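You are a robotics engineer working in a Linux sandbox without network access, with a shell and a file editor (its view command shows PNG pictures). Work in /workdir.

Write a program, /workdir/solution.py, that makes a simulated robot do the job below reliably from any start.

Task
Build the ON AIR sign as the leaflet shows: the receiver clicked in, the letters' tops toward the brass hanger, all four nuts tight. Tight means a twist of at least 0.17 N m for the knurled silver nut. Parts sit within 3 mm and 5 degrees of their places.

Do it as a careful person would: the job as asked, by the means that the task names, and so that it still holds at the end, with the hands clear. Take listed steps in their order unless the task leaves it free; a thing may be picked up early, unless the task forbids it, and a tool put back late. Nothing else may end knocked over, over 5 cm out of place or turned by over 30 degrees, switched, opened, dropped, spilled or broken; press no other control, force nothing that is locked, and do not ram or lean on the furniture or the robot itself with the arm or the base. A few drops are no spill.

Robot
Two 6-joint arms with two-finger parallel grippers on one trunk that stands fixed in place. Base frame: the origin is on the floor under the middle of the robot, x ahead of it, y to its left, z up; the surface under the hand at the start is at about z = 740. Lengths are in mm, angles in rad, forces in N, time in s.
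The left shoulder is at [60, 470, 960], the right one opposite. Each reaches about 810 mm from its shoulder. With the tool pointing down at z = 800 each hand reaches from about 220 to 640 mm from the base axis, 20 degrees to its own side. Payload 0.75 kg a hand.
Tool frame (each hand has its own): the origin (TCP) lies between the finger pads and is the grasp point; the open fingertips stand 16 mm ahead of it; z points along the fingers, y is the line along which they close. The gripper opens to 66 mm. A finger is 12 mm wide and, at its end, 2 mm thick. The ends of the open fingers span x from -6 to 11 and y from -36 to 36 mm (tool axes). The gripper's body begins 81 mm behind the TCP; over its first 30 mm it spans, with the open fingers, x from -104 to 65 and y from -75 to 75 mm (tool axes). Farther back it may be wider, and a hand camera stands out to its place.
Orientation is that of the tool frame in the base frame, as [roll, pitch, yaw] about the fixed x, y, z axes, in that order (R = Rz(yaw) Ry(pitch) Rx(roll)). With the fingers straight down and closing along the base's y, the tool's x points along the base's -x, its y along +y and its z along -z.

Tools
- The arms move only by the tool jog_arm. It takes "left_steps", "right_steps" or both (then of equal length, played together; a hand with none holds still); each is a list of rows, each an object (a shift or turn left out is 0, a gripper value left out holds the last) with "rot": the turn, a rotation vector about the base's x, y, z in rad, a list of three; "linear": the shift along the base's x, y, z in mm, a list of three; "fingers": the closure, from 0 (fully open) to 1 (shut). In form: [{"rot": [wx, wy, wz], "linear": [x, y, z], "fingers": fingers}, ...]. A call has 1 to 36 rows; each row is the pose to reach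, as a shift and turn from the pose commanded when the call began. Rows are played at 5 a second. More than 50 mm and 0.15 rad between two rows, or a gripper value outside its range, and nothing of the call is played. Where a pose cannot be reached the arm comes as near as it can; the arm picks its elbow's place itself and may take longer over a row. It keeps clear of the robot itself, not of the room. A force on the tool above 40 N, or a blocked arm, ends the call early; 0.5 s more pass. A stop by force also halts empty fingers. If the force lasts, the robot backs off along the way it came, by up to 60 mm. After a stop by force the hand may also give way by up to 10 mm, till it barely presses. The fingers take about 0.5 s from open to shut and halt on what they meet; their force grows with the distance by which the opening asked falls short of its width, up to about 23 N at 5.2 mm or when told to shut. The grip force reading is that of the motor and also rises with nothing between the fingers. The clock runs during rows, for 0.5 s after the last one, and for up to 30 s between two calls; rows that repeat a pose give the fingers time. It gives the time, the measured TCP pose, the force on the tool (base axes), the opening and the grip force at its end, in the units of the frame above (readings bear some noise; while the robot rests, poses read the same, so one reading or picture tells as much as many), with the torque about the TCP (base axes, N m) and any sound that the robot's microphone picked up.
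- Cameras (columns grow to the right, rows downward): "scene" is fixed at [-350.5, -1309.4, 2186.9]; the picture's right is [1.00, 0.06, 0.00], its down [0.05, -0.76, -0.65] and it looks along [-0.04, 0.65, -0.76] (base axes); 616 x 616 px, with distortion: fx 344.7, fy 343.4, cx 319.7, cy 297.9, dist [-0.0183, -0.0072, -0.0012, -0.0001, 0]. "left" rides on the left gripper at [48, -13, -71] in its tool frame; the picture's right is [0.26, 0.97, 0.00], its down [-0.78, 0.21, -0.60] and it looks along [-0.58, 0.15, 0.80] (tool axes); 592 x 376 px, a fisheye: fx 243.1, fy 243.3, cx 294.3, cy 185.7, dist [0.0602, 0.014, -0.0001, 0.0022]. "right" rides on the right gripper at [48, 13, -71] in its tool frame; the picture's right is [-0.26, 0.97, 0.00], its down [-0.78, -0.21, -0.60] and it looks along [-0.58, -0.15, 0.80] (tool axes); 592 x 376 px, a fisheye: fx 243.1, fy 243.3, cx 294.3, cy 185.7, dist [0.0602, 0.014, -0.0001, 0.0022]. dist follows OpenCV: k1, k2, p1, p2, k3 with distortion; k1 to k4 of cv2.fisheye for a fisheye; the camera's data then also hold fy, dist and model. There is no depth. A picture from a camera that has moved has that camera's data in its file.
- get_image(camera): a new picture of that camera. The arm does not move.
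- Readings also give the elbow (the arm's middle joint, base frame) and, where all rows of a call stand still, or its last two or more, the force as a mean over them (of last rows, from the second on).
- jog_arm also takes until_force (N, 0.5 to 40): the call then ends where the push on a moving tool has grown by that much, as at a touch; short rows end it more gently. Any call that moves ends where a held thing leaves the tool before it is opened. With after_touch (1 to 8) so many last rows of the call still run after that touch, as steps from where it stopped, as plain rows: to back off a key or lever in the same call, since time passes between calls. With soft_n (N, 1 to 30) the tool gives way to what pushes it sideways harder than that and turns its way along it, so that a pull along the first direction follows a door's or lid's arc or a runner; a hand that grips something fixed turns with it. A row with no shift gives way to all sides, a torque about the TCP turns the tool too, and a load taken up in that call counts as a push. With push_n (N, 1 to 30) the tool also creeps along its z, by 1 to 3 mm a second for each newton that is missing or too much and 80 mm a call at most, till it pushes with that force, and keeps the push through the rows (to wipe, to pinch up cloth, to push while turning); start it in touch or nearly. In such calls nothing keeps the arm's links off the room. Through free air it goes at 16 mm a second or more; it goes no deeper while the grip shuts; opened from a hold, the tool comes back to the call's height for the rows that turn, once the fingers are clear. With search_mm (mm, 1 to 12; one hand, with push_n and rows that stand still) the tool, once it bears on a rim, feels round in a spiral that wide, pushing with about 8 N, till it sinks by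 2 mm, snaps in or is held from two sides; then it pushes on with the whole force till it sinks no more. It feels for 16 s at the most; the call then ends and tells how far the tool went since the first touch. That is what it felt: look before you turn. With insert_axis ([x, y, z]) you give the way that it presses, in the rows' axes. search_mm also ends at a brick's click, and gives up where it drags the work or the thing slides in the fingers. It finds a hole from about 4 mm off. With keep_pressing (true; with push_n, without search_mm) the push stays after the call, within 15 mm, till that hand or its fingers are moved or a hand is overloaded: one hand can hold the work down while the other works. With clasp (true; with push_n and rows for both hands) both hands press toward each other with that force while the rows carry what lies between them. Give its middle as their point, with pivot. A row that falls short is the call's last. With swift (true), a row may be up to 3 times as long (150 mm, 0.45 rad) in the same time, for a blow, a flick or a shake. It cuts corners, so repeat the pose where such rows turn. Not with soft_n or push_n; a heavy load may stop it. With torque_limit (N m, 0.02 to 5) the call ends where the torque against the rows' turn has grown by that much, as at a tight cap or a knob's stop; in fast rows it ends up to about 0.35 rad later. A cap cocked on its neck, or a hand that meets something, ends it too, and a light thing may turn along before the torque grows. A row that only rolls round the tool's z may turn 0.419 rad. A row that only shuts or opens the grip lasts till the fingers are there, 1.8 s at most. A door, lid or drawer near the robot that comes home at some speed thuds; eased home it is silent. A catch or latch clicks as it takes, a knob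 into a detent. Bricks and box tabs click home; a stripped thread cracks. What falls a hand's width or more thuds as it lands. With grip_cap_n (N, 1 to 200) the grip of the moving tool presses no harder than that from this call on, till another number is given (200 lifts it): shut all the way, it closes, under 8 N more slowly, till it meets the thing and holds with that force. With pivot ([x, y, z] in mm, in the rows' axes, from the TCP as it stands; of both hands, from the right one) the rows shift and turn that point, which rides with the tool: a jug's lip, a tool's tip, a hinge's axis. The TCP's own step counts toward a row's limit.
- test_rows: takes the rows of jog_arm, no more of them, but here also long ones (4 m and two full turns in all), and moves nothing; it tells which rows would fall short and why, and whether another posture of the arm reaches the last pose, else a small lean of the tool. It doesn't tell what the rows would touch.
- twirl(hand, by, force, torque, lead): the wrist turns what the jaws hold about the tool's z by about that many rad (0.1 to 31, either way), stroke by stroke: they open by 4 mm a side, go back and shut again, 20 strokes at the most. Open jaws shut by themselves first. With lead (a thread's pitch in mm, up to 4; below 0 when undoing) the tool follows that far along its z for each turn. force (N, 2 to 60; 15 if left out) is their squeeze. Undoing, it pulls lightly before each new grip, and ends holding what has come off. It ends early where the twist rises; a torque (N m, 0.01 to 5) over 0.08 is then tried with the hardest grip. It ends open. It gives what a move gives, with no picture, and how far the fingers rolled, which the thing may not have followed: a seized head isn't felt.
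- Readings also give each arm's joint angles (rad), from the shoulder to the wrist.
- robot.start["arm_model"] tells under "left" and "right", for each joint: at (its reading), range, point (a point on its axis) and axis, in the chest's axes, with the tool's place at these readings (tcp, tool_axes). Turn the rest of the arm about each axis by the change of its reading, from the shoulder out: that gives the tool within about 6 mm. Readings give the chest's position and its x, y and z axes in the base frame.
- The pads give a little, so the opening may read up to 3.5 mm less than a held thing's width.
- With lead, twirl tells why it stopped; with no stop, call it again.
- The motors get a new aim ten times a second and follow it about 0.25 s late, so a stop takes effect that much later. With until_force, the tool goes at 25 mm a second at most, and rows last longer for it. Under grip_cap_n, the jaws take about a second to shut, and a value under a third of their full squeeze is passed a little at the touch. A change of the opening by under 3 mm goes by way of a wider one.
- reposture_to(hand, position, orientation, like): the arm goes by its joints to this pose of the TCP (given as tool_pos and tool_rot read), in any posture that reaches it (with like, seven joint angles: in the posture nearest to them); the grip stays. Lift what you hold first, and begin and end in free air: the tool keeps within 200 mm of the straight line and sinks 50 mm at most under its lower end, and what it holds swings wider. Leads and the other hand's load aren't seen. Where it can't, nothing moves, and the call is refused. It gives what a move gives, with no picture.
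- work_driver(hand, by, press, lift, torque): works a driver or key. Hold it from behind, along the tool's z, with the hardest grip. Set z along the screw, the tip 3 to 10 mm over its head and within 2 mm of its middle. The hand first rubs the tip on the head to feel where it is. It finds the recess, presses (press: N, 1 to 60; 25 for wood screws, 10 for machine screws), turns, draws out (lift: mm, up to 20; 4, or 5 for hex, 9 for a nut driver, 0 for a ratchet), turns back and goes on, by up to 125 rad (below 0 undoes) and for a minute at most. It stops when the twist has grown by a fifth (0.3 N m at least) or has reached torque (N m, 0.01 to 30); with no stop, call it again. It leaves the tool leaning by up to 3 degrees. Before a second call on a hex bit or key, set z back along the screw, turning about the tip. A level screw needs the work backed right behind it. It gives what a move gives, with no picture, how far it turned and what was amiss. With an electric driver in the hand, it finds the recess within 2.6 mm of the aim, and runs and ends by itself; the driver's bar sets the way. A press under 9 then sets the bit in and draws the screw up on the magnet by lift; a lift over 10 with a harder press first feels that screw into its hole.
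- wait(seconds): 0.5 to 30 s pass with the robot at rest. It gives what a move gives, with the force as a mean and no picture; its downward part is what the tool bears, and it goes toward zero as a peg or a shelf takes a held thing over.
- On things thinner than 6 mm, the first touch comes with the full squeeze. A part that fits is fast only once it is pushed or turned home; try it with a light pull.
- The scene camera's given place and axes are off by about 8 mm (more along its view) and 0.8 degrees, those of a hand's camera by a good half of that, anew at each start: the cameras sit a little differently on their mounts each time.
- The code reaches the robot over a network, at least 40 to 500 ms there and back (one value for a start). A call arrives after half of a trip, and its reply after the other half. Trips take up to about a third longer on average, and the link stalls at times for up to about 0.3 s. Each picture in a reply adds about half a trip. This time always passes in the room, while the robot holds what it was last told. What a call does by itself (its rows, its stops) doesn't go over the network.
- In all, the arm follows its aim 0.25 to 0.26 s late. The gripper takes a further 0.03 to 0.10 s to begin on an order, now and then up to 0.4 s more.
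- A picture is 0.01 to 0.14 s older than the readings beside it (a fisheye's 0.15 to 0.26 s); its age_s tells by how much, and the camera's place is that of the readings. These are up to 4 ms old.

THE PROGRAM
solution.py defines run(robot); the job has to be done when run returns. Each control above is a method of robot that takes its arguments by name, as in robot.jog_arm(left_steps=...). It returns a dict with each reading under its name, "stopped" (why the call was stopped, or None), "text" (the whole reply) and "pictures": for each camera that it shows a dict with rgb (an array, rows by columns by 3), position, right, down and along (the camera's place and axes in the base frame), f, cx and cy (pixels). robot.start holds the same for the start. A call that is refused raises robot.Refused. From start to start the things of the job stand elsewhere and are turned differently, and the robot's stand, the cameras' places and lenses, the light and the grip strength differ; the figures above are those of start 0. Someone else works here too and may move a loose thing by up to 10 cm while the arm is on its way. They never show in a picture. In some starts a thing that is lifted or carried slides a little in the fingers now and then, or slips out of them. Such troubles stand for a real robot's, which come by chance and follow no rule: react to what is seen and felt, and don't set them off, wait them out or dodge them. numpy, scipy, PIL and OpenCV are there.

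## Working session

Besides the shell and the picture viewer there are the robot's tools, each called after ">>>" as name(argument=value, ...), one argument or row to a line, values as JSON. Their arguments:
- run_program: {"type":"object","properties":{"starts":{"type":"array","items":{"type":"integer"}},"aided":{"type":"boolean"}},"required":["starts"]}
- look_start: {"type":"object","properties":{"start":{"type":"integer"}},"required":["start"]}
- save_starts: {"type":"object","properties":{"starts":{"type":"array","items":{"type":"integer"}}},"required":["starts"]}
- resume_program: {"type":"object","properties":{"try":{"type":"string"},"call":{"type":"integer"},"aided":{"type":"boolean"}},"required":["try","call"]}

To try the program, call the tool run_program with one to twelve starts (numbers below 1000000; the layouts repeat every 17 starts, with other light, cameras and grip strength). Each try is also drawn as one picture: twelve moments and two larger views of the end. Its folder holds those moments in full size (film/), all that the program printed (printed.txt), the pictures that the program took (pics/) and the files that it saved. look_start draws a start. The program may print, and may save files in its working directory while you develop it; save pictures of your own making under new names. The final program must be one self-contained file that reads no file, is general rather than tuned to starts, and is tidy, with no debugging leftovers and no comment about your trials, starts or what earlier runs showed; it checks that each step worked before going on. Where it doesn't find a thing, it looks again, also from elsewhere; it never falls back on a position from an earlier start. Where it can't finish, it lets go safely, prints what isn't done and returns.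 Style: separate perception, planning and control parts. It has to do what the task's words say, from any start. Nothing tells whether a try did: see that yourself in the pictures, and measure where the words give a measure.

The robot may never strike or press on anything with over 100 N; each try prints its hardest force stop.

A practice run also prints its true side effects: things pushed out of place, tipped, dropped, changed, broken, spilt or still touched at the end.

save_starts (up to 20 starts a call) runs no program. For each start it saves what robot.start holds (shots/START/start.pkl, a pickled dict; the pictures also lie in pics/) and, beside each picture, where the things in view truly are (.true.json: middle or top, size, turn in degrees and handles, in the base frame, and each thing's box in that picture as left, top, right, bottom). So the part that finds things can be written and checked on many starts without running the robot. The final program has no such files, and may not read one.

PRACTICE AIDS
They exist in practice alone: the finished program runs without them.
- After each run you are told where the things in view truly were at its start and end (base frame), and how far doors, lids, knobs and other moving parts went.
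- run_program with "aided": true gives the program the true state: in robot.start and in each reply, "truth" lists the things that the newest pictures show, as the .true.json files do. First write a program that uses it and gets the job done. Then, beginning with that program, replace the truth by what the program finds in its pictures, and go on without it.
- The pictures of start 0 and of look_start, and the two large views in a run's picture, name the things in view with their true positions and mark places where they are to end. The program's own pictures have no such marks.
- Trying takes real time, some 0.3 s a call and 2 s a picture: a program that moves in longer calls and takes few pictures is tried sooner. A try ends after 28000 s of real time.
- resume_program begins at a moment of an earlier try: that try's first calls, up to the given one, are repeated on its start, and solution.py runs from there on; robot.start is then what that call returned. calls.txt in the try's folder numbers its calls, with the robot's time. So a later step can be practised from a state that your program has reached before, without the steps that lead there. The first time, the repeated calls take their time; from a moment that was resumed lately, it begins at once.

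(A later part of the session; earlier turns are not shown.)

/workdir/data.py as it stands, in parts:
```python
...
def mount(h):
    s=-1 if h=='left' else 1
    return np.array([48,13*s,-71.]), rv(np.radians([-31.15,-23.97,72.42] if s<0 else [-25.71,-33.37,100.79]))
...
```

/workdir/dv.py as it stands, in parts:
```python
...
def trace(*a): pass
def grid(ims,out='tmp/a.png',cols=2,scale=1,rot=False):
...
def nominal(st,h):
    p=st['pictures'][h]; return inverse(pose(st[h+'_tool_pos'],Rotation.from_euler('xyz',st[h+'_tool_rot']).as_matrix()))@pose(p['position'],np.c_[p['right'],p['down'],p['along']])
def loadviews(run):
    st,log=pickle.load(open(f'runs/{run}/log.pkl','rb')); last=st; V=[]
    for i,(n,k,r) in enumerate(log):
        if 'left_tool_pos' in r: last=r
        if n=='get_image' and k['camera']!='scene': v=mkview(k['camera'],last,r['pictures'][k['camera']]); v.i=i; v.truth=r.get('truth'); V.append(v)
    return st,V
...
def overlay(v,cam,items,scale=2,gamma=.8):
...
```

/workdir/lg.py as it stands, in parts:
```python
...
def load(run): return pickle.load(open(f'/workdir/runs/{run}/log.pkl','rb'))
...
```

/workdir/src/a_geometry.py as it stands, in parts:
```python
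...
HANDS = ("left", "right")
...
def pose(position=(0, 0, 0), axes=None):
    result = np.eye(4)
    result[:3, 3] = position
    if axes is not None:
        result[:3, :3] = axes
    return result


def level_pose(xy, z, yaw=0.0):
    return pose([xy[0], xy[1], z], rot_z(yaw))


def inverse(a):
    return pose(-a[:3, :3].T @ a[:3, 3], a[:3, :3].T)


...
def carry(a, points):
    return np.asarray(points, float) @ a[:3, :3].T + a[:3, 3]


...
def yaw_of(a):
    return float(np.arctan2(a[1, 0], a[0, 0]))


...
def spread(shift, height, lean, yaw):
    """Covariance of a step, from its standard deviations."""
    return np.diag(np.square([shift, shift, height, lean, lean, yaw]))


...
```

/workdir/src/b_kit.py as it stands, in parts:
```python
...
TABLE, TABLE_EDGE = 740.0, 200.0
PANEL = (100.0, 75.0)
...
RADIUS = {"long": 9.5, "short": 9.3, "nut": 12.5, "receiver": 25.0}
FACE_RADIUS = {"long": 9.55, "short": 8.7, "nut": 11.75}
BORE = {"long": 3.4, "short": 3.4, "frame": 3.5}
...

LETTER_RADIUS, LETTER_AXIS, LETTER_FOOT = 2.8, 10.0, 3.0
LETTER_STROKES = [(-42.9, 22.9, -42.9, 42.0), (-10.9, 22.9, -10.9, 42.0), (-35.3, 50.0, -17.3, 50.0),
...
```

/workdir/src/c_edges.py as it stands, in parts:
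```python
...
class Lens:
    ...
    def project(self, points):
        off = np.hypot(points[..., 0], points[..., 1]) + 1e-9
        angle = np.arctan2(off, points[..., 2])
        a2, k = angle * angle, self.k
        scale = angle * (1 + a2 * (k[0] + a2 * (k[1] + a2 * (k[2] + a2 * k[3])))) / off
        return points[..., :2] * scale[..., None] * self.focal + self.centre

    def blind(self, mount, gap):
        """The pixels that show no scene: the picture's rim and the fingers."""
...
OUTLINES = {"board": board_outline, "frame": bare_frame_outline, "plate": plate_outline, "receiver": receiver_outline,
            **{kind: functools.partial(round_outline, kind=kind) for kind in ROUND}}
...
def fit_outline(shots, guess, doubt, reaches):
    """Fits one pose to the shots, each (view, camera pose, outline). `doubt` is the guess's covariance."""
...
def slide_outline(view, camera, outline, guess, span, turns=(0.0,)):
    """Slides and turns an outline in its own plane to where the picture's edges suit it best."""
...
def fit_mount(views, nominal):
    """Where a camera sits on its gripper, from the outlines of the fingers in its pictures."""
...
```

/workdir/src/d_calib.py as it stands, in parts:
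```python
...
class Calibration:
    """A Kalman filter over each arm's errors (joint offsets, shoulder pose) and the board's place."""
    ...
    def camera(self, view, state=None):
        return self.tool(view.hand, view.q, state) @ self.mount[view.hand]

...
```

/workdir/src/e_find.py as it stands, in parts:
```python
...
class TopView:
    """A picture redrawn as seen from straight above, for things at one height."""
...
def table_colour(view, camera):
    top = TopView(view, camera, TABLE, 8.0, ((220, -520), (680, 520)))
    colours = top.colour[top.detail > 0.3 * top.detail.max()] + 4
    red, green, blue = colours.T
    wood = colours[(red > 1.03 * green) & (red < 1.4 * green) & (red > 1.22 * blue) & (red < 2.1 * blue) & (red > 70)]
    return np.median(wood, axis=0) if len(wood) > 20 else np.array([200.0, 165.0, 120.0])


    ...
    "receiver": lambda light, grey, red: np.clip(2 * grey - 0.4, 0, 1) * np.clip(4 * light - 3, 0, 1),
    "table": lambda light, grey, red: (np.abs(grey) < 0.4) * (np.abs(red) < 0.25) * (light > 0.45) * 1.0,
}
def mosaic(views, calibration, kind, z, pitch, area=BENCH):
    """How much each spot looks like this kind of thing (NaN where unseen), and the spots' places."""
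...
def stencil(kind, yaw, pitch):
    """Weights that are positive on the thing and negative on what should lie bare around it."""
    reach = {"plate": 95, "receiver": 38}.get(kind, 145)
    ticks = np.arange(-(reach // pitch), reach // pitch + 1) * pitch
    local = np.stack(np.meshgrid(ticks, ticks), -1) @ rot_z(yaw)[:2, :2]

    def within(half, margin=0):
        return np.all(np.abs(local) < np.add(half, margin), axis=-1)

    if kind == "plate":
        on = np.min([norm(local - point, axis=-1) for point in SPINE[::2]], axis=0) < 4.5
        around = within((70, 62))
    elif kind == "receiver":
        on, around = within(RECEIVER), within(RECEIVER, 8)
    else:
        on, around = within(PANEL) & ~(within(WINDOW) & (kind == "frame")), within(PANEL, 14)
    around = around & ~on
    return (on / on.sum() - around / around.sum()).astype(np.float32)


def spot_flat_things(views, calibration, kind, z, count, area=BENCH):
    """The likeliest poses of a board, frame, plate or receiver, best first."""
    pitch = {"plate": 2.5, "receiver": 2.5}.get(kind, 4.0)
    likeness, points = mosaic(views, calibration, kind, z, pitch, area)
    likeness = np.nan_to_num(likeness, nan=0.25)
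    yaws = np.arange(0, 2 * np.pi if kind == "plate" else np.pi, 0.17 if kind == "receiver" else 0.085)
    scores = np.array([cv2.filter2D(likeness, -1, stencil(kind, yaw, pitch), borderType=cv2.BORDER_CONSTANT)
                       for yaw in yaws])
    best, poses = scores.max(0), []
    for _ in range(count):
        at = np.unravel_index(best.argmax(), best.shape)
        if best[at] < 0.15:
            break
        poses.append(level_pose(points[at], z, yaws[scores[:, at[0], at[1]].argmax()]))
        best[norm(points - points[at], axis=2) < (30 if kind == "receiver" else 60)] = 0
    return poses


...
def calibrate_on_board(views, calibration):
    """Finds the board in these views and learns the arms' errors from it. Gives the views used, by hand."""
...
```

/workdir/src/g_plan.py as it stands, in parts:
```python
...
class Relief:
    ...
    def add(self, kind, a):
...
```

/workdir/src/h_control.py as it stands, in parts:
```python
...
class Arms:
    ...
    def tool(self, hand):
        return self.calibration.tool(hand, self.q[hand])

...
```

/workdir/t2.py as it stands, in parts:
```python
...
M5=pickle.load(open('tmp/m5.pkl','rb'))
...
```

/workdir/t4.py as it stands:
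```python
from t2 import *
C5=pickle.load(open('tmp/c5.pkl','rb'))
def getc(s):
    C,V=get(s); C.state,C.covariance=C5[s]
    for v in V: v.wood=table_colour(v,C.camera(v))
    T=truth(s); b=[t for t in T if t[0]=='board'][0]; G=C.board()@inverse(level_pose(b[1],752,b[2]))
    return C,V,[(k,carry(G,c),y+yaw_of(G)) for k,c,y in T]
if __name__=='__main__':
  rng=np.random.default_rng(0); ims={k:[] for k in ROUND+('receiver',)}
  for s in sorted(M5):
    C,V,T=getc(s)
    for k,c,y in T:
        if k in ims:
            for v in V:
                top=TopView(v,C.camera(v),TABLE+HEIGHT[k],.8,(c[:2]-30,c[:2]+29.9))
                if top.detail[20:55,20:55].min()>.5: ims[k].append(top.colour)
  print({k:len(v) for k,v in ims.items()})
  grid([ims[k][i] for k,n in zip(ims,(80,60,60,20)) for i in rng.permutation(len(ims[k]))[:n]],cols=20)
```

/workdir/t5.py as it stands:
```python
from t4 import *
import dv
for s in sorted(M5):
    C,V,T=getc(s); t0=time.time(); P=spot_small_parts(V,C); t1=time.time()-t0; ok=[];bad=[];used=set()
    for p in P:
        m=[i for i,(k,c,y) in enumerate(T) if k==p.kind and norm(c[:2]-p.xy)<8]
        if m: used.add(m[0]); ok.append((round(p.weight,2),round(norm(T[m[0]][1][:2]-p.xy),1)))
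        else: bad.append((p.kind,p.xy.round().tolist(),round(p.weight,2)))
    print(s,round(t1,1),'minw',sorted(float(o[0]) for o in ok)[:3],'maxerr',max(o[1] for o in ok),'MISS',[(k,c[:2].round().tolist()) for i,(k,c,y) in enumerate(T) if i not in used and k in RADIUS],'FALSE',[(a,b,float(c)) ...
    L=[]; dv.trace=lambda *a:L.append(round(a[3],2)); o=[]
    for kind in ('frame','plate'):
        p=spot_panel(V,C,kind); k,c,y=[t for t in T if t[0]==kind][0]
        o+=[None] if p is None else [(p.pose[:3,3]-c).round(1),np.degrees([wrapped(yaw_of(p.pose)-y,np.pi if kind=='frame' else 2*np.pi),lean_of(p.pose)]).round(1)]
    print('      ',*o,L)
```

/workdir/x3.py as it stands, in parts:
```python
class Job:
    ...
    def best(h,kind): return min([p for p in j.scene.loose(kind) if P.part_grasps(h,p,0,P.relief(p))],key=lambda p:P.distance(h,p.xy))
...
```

```bash
cd /workdir && cat t2.py && cat > t12.py <<'E'
from t4 import *
ims=[]
for s in (0,4,8,15):
    C,V,T=getc(s); tot=0;w=0; best=0
    for v in V:
        top=TopView(v,C.camera(v),TABLE,2.0); tot=tot+top.colour/v.wood*[200,165,120]*top.detail[...,None]**4; w=w+top.detail**4
    im=tot/(w[...,None]+1e-9)
    ims.append(im.transpose(1,0,2)[::-1,::-1])
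grid(ims,cols=2,scale=1.4)
E
python t12.py
```

```text
from dv import *
M5=pickle.load(open('tmp/m5.pkl','rb'))
def get(s):
    st,V=loadviews(f'005_start{s}'); C=Calibration(); C.mount=M5[s][0]
    for v,m in zip(V,M5[s][1]): v.blind=m[3]
    return C,V
if __name__=='__main__':
  ims=[]
  for s in (0,1,5,8,11,15):
    C,V=get(s); acc=0;W=0; ws=[]
    for v in V:
        cam=C.camera(v); wood=table_colour(v,cam); ws.append(wood); top=TopView(v,cam,752,2.5); l,g,r=tints(top.colour,wood); w=top.detail**3
        acc=acc+w[...,None]*np.dstack([l*128,128+g*90,128+r*90]); W=W+w
    print(s,np.array(ws)[::4].round().tolist()); F=(acc/(W[...,None]+1e-9)).transpose(1,0,2)[::-1,::-1]; ims+=[F[...,0],F[...,1],F[...,2]]
  grid(ims,cols=3)
```

View /workdir/tmp/a.png

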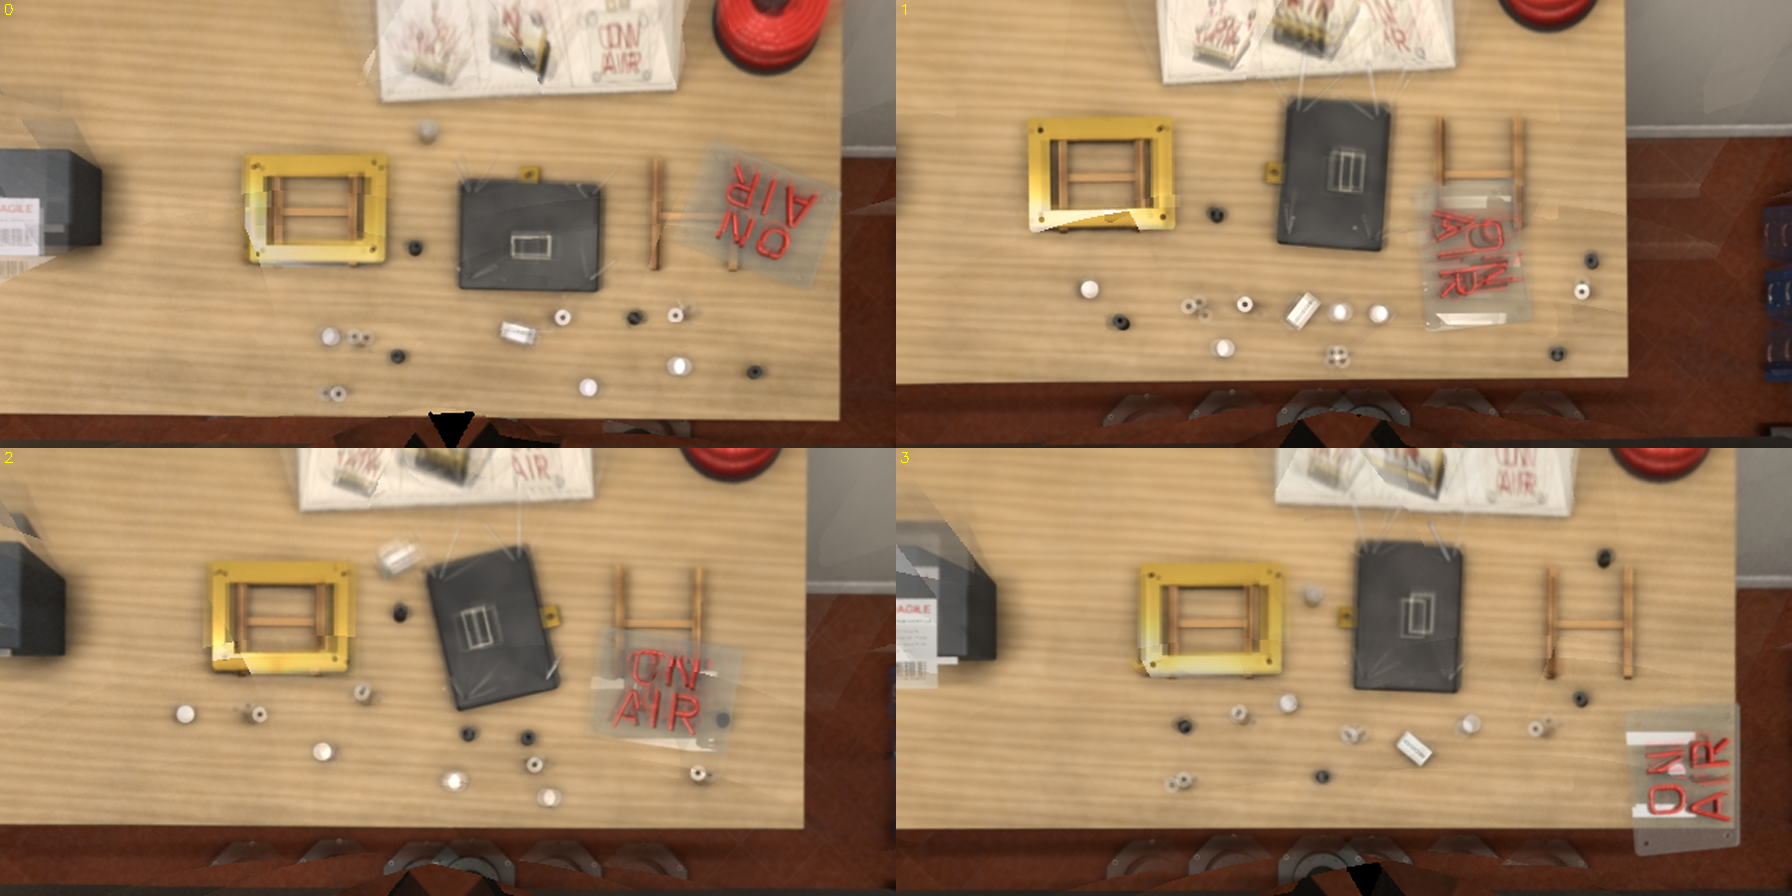

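```bash
cd /workdir && grep -h "^[0-9]* part\|grip" runs/007_start*/trace.txt | cut -c1-70 | head -70; python - <<'E'
import pickle
st,log=pickle.load(open('/workdir/runs/007_start6/log.pkl','rb'))
print(st.keys()); print(log[30][2].keys() if 'pictures' in log[30][2] else log[31][2].keys())
for n,k,r in log:
    if n=='twirl': print(k, r['text'][-600:])
E
```

```text
44 part receiver 60 1.00 [ 0.41 -1.   -0.26]
46 part receiver 60 0.97 [-0.32 -1.57  1.36]
48 part receiver 60 0.88 [ 1.05 -0.03  0.96]
49 grip 22.90 33.00
203 part long 50 0.82 [ 0.87 -0.32 -0.8 ]
205 part long 50 0.92 [ 0.28  0.27 -0.28]
208 part long 50 0.98 [ 0.94 -0.24  0.16]
209 grip 17.70 32.70
357 part short 60 0.58 [-1.58 -1.31  1.29]
359 part short 60 0.92 [-1.03  0.77  2.39]
363 part short 60 0.88 [-0.41 -0.05 -0.45]
364 grip 17.40 32.80
586 part nut 36 1.00 [ 0.24  0.34 -0.52]
588 part nut 36 1.00 [ 1.03  0.17 -1.4 ]
593 part nut 36 1.00 [ 0.15  0.11 -0.42]
594 grip 23.90 33.80
44 part receiver 60 1.00 [ 0.31 -0.23 -0.66]
46 part receiver 60 1.00 [-0.1   0.06 -0.07]
50 part receiver 60 0.82 [ 0.13 -0.13 -0.07]
51 grip 22.90 32.50
249 part long 50 0.94 [ 0.24 -0.36 -0.21]
251 part long 50 0.82 [ 0.16 -0.03 -0.5 ]
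257 part long 50 0.94 [-0.19 -0.01  0.04]
258 grip 17.70 32.50
436 part short 60 0.60 [-1.88  0.33  1.24]
438 part short 60 0.95 [-1.23  0.3   3.05]
441 part short 60 0.88 [-0.46  0.2  -0.29]
442 grip 17.40 33.40
673 part nut 36 1.00 [-0.41 -0.27 -0.61]
675 part nut 36 1.00 [ 0.18  0.33 -0.46]
679 part nut 36 1.00 [ 0.29 -0.24  0.52]
680 grip 23.80 32.70
768 twirl {'by': 20, 'lead': 1.0, 'torque': 0.25} [ 348.8  -131.14  79
44 part receiver 60 1.00 [-0.43 -0.91 -0.7 ]
46 part receiver 60 1.00 [0.28 0.19 0.2 ]
51 part receiver 60 0.75 [-0.36 -0.02 -0.21]
52 grip 22.80 32.50
284 part long 50 0.70 [ 1.17  0.17 -0.59]
286 part long 50 0.66 [0.59 0.05 0.16]
294 part long 50 0.86 [ 0.22 -0.24 -0.06]
295 grip 17.80 32.60
502 part short 60 0.65 [-1.38 -0.27  1.45]
504 part short 60 0.90 [-1.83 -0.07  2.59]
508 part short 60 0.90 [-0.33  0.09 -0.58]
509 grip 17.20 32.90
733 part nut 36 1.00 [-0.36  0.23 -1.09]
735 part nut 36 1.00 [ 0.18  0.42 -0.42]
738 part nut 36 1.00 [0.57 0.22 0.11]
739 grip 23.40 32.90
881 twirl {'by': 20, 'lead': 1.0, 'torque': 0.25} [ 350.38 -126.56  79
44 part receiver 60 1.00 [ 0.43 -0.08 -1.12]
46 part receiver 60 0.98 [-0.04 -0.19  0.81]
51 part receiver 60 0.95 [ 0.3  -0.25  0.31]
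52 grip 22.80 33.10
249 part long 50 0.80 [ 1.3   0.2  -0.58]
251 part long 50 0.80 [-0.15 -0.09 -0.16]
254 part long 50 0.98 [ 0.5   0.62 -0.18]
255 grip 17.90 33.20
407 part short 60 0.43 [ 0.03 -0.8   0.98]
409 part short 60 0.62 [-0.95 -0.2   2.78]
413 part short 60 0.98 [-1.23  0.41  1.8 ]
414 grip 17.30 32.80
658 part nut 36 1.00 [ 1.19  0.06 -0.77]
660 part nut 36 1.00 [ 0.43  0.14 -0.27]
662 part nut 36 1.00 [-0.11 -0.05  0.3 ]
663 grip 23.80 32.50
793 twirl {'by': 20, 'lead': 1.0, 'torque': 0.25} [ 356.71 -135.45  79
dict_keys(['stopped', 'text', 't', 'left_tool_pos', 'left_tool_rot', 'left_wrist_force', 'left_moment', 'left_finger_gap', 'left_finger_force', 'left_joint angles', 'left_elbow', 'right_tool_pos', 'right_tool_rot', 'right_wrist_force', 'right_moment', 'right_finger_gap', 'right_finger_force', 'right_joint angles', 'right_elbow', 'chest position', 'chest axes', 'truth', 'pictures', 'arm_model'])
dict_keys(['stopped', 'text', 't', 'left_tool_pos', 'left_tool_rot', 'left_wrist_force', 'left_moment', 'left_finger_gap', 'left_finger_force', 'left_joint angles', 'left_elbow', 'right_tool_pos', 'right_tool_rot', 'right_wrist_force', 'right_moment', 'right_finger_gap', 'right_finger_force', 'right_joint angles', 'right_elbow', "right joints allow a turn about the tool's z of", 'chest position', 'chest axes', 'truth', 'pictures'])
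{'hand': 'right', 'by': 20, 'lead': 1.0, 'torque': 0.25} : [0.248, -0.216, 0.0, 2.276, 0.098, 1.222, 0.267]
left_elbow: [54.2, 471.9, 1266.1]
right_tool_pos: [359.7, -132.6, 817.5]
right_tool_rot: [-3.073, 0.075, 0.864]
right_wrist_force: [1.1, 1.9, 0.7]
right_moment: [-0.09, -0.24, 0.12]
right_finger_gap: 24.1
right_finger_force: 13.6
right_joint angles: [0.817, 0.579, 0.0, 1.562, 0.073, 1.079, 3.058]
right_elbow: [207.0, -314.1, 1178.0]
chest position: [-0.1, -0.0, 960.0]
chest axes: [[1.0, 0.0, 0.0], [0.0, 1.0, 0.0], [0.0, 0.0, 1.0]]
stops so far: 1, the hardest at 40 N
fingers rolled: 5.114
strokes: 5
stopped: the arm has no room for the strokes
{'hand': 'right', 'by': 20, 'lead': 1.0, 'torque': 0.25} 98, 1.222, 0.267]
left_elbow: [54.2, 471.9, 1266.1]
right_tool_pos: [359.4, -131.8, 790.8]
right_tool_rot: [-3.096, 0.079, 0.883]
right_wrist_force: [0.1, 1.1, 4.3]
right_mean force: [-0.16, 1.2, 4.52]
right_moment: [-0.54, -0.57, -0.04]
right_finger_gap: 17.7
right_finger_force: 33.0
right_joint angles: [0.827, 0.632, 0.0, 1.571, 0.049, 1.019, 3.06]
right_elbow: [212.1, -303.9, 1167.0]
chest position: [-0.2, -0.0, 960.0]
chest axes: [[1.0, 0.0, 0.0002], [0.0, 1.0, 0.0], [-0.0002, 0.0, 1.0]]
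stops so far: 1, the hardest at 40 N
fingers rolled: 0.628
strokes: 2
stopped: the grip shut on nothing
{'hand': 'right', 'by': 20, 'lead': 1.0, 'torque': 0.25} 48, -0.216, 0.0, 2.276, 0.098, 1.222, 0.267]
left_elbow: [54.2, 471.9, 1266.1]
right_tool_pos: [359.4, -131.5, 790.7]
right_tool_rot: [-3.098, 0.075, 0.885]
right_wrist_force: [-0.8, 1.7, 4.6]
right_moment: [-0.33, -0.27, 0.01]
right_finger_gap: 18.2
right_finger_force: 17.0
right_joint angles: [0.829, 0.632, 0.0, 1.571, 0.047, 1.018, 3.061]
right_elbow: [212.1, -303.9, 1167.0]
chest position: [-0.2, -0.0, 960.0]
chest axes: [[1.0, 0.0, 0.0002], [0.0, 1.0, 0.0], [-0.0002, 0.0, 1.0]]
stops so far: 1, the hardest at 40 N
fingers rolled: 0.0
strokes: 0
stopped: the jaws are shut, and hold nothing
```

```bash
cd /workdir && cat > t13.py <<'E'
from dv import *
import dv
def setup(run):
    st,V=loadviews(run); C=Calibration()
    for h in HANDS: C.mount[h]=fit_mount([v for v in V[:20] if v.hand==h],nominal(st,h))[0]
    cache={}
    for v in V:
        k=(v.hand,round(v.gap))
        if k not in cache: cache[k]=v.lens.blind(C.mount[v.hand],v.gap)
        v.blind=cache[k]
    for v in V[:20]: v.wood=table_colour(v,C.camera(v))
    calibrate_on_board(V[:20],C); return C,V
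if __name__=='__main__':
  ims=[]
  for run,ids in (('007_start23',(357,359,363)),('007_start40',(436,438,441)),('007_start57',(502,504,508)),('007_start6',(407,409,413))):
    C,V=setup(run); W=[v for v in V if v.i+1 in ids]; t=C.tool(W[2].hand,W[2].q); g=pose([*carry(t,[2.5,0,10])[:2],754.])
    for v in W:
        cam=C.camera(v); o=[]
        for R in (8.7,9.0,9.3,9.6):
            FACE_RADIUS['short']=R; ol=OUTLINES['short']
            f=fit_outline([(v,cam,ol)],slide_outline(v,cam,ol,g,4),spread(4,3,.005,.1),(5,3,2,2)); o.append('%.1f:%.2f z%.1f'%(R,f.share,f.pose[2,3]-754))
            if R==9.3:
                im=overlay(v,cam,[(ol,f.pose)],4,.5); c=(4*v.lens.project(carry(inverse(cam),f.pose[:3,3]))).astype(int); ims.append(im[max(0,c[1]-150):c[1]+150,c[0]-150:c[0]+150])
        print(run,v.i,*o)
  grid(ims,cols=6,rot=True)
E
python t13.py
```

```text
007_start23 356 8.7:0.90 z7.0 9.0:0.97 z3.3 9.3:1.00 z-0.5 9.6:1.00 z-4.2
007_start23 358 8.7:0.95 z4.7 9.0:1.00 z2.0 9.3:1.00 z-0.6 9.6:1.00 z-3.1
007_start23 362 8.7:0.92 z3.9 9.0:0.97 z1.9 9.3:0.93 z-0.1 9.6:0.93 z-2.1
007_start40 435 8.7:0.98 z7.4 9.0:1.00 z3.8 9.3:1.00 z0.1 9.6:1.00 z-3.5
007_start40 437 8.7:0.98 z5.5 9.0:1.00 z2.9 9.3:1.00 z0.3 9.6:1.00 z-2.2
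007_start40 440 8.7:0.95 z4.3 9.0:0.97 z2.3 9.3:0.95 z0.3 9.6:0.93 z-1.6
007_start57 501 8.7:0.90 z6.5 9.0:1.00 z2.9 9.3:1.00 z-0.7 9.6:1.00 z-4.3
007_start57 503 8.7:0.90 z4.7 9.0:1.00 z2.1 9.3:1.00 z-0.5 9.6:1.00 z-3.1
007_start57 507 8.7:0.92 z3.7 9.0:0.97 z1.7 9.3:0.93 z-0.2 9.6:0.90 z-2.1
007_start6 406 8.7:1.00 z8.5 9.0:1.00 z4.8 9.3:1.00 z1.1 9.6:1.00 z-2.6
007_start6 408 8.7:1.00 z6.0 9.0:1.00 z3.3 9.3:1.00 z0.7 9.6:1.00 z-2.0
007_start6 412 8.7:1.00 z4.8 9.0:0.98 z2.7 9.3:0.95 z0.6 9.6:0.88 z-1.5
```

View /workdir/tmp/a.png

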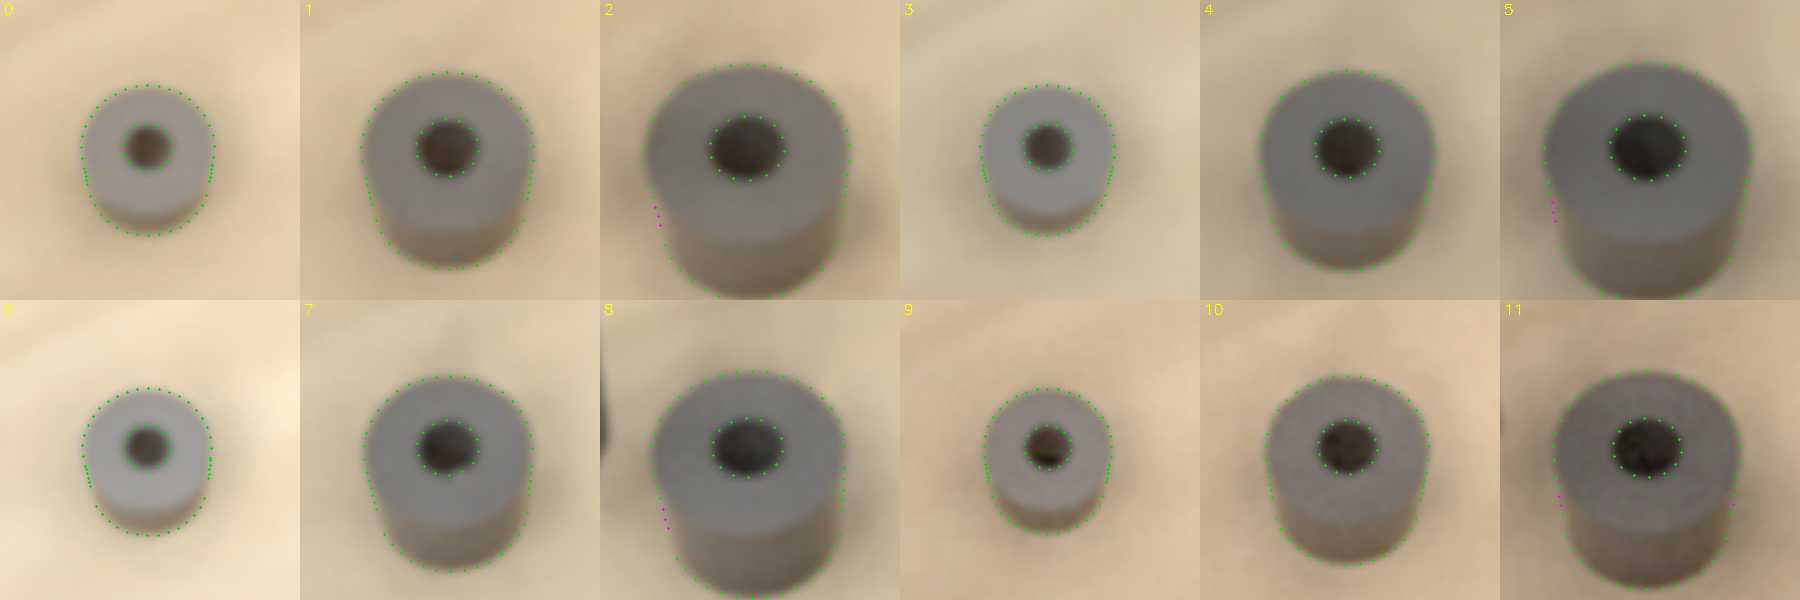

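```bash
cd /workdir && sed -i 's/"short": 8.7, "nut": 11.75/"short": 9.3, "nut": 11.75/' src/b_kit.py && python - <<'E'
import re
p='/workdir/src/b_kit.py'; s=open(p).read()
s=s.replace('''LETTER_RADIUS,''','''# The wooden H that the frame or the plate comes on: its bars' half sizes and middles.
REST_BARS = [((7, 80), (55, 0)), ((7, 80), (-55, 0)), ((55, 7), (0, 0))]
REST_HEIGHT = 14.0

LETTER_RADIUS,''',1)
open(p,'w').write(s)
p='/workdir/src/g_plan.py'; s=open(p).read()
s=re.sub(r'REST_BARS = .*\n\n\n','',s); open(p,'w').write(s)
p='/workdir/src/e_find.py'; s=open(p).read()
s=s.replace('''    "table": lambda''','''    "rest": lambda light, grey, red: np.clip(10 * red - 0.5, 0, 1) * (red < 0.5),
    "table": lambda''')
s=s.replace('''    def within(half, margin=0):
        return np.all(np.abs(local) < np.add(half, margin), axis=-1)
''','''    def within(half, margin=0, centre=(0, 0)):
        return np.all(np.abs(local - centre) < np.add(half, margin), axis=-1)
''')
s=s.replace('''    else:
        on, around = within(PANEL) &''','''    elif kind == "rest":
        on, around = (np.any([within(half, margin, at) for half, at in REST_BARS], axis=0) for margin in (0, 14))
    else:
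        on, around = within(PANEL) &''')
s=s.replace('reach = {"plate": 95, "receiver": 38}','reach = {"plate": 95, "receiver": 38, "rest": 122}')
s=s.replace('        poses.append(level_pose(points[at]','        trace("flat", kind, float(best[at]), points[at])\n        poses.append(level_pose(points[at]')
open(p,'w').write(s)
E
cat > t12.py <<'E'
from t4 import *
import dv
ims=[]
for s in sorted(M5):
    C,V,T=getc(s); L=[]; dv.trace=lambda *a:L.append(round(a[2],2))
    R=spot_flat_things(V,C,'rest',TABLE+REST_HEIGHT,4); print(s,[(*r[:2,3].round().astype(int).tolist(),round(np.degrees(yaw_of(r)))) for r in R],L,[c[:2].round() for k,c,y in T if k=='frame'])
    if s in (0,4,8,15): ims+=[255*np.nan_to_num(mosaic(V,C,k,z,2.5)[0],nan=.5).T[::-1,::-1] for k,z in (('rest',754.),('table',740.))]
grid(ims,cols=2,scale=1.2)
E
python t12.py; python t5.py | grep -v "^   " | cut -c1-200
```

```text
0 [(488, 188, 93), (484, -356, 93), (488, -244, 88), (480, 128, 0)] [0.35, 0.28, 0.25, 0.22] [array([494., 187.])]
1 [(548, -296, 93), (544, 244, 93), (608, -296, 88), (492, -240, 0)] [0.52, 0.4, 0.28, 0.24] [array([550., 244.])]
2 [(496, -348, 93), (492, 192, 93), (436, -348, 93), (496, -236, 93)] [0.38, 0.35, 0.24, 0.24] [array([497., 193.])]
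4 [(544, -196, 93), (540, 344, 93), (604, -196, 88), (596, -136, 5)] [0.44, 0.42, 0.29, 0.22] [array([542., 345.])]
5 [(532, -196, 88), (580, 344, 93), (504, 388, 5), (536, -84, 88)] [0.3, 0.24, 0.22, 0.21] [array([532., 344.])]
7 [(532, 440, 93), (592, 444, 97), (524, 500, 0), (536, -96, 93)] [0.35, 0.2, 0.16, 0.16] [array([538., 442.])]
8 [(544, 240, 88), (544, -300, 88), (604, -304, 88), (604, 236, 88)] [0.45, 0.41, 0.29, 0.23] [array([547., 238.])]
9 [(540, 244, 88), (548, -296, 88), (544, -188, 93), (532, 184, 0)] [0.35, 0.25, 0.24, 0.23] [array([548., 242.])]
11 [(492, 192, 88), (552, 188, 88), (484, 132, 0), (492, -348, 88)] [0.41, 0.23, 0.21, 0.18] [array([499., 191.])]
12 [(544, 284, 88), (540, -256, 88), (596, -204, 0), (540, -144, 88)] [0.42, 0.36, 0.24, 0.23] [array([547., 286.])]
13 [(488, 240, 88), (488, -300, 93), (492, -192, 88), (540, -248, 0)] [0.33, 0.29, 0.22, 0.21] [array([490., 239.])]
15 [(540, -352, 93), (540, 188, 93), (600, -352, 88), (480, -352, 93)] [0.56, 0.38, 0.28, 0.28] [array([549., 188.])]
0 6.8 minw [0.31, 0.57, 0.67] maxerr 1.6 MISS [] FALSE []Traceback (most recent call last):
  File "/workdir/t5.py", line 12, in <module>
    p=spot_panel(V,C,kind); k,c,y=[t for t in T if t[0]==kind][0]
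  File "/workdir/src/e_find.py", line 236, in spot_panel
    for guess in spot_flat_things(views, calibration, kind, TABLE + (19 if kind == "frame" else 26), 3, area):
                 ~~~~~~~~~~~~~~~~^^^^^^^^^^^^^^^^^^^^^^^^^^^^^^^^^^^^^^^^^^^^^^^^^^^^^^^^^^^^^^^^^^^^^^^^^^^^
  File "/workdir/src/e_find.py", line 90, in spot_flat_things
    trace("flat", kind, float(best[at]), points[at])
    ~~~~~^^^^^^^^^^^^^^^^^^^^^^^^^^^^^^^^^^^^^^^^^^^
  File "/workdir/t5.py", line 10, in <lambda>
    L=[]; dv.trace=lambda *a:L.append(round(a[3],2)); o=[]
                                      ~~~~~^^^^^^^^
TypeError: type numpy.ndarray doesn't define __round__ method
```

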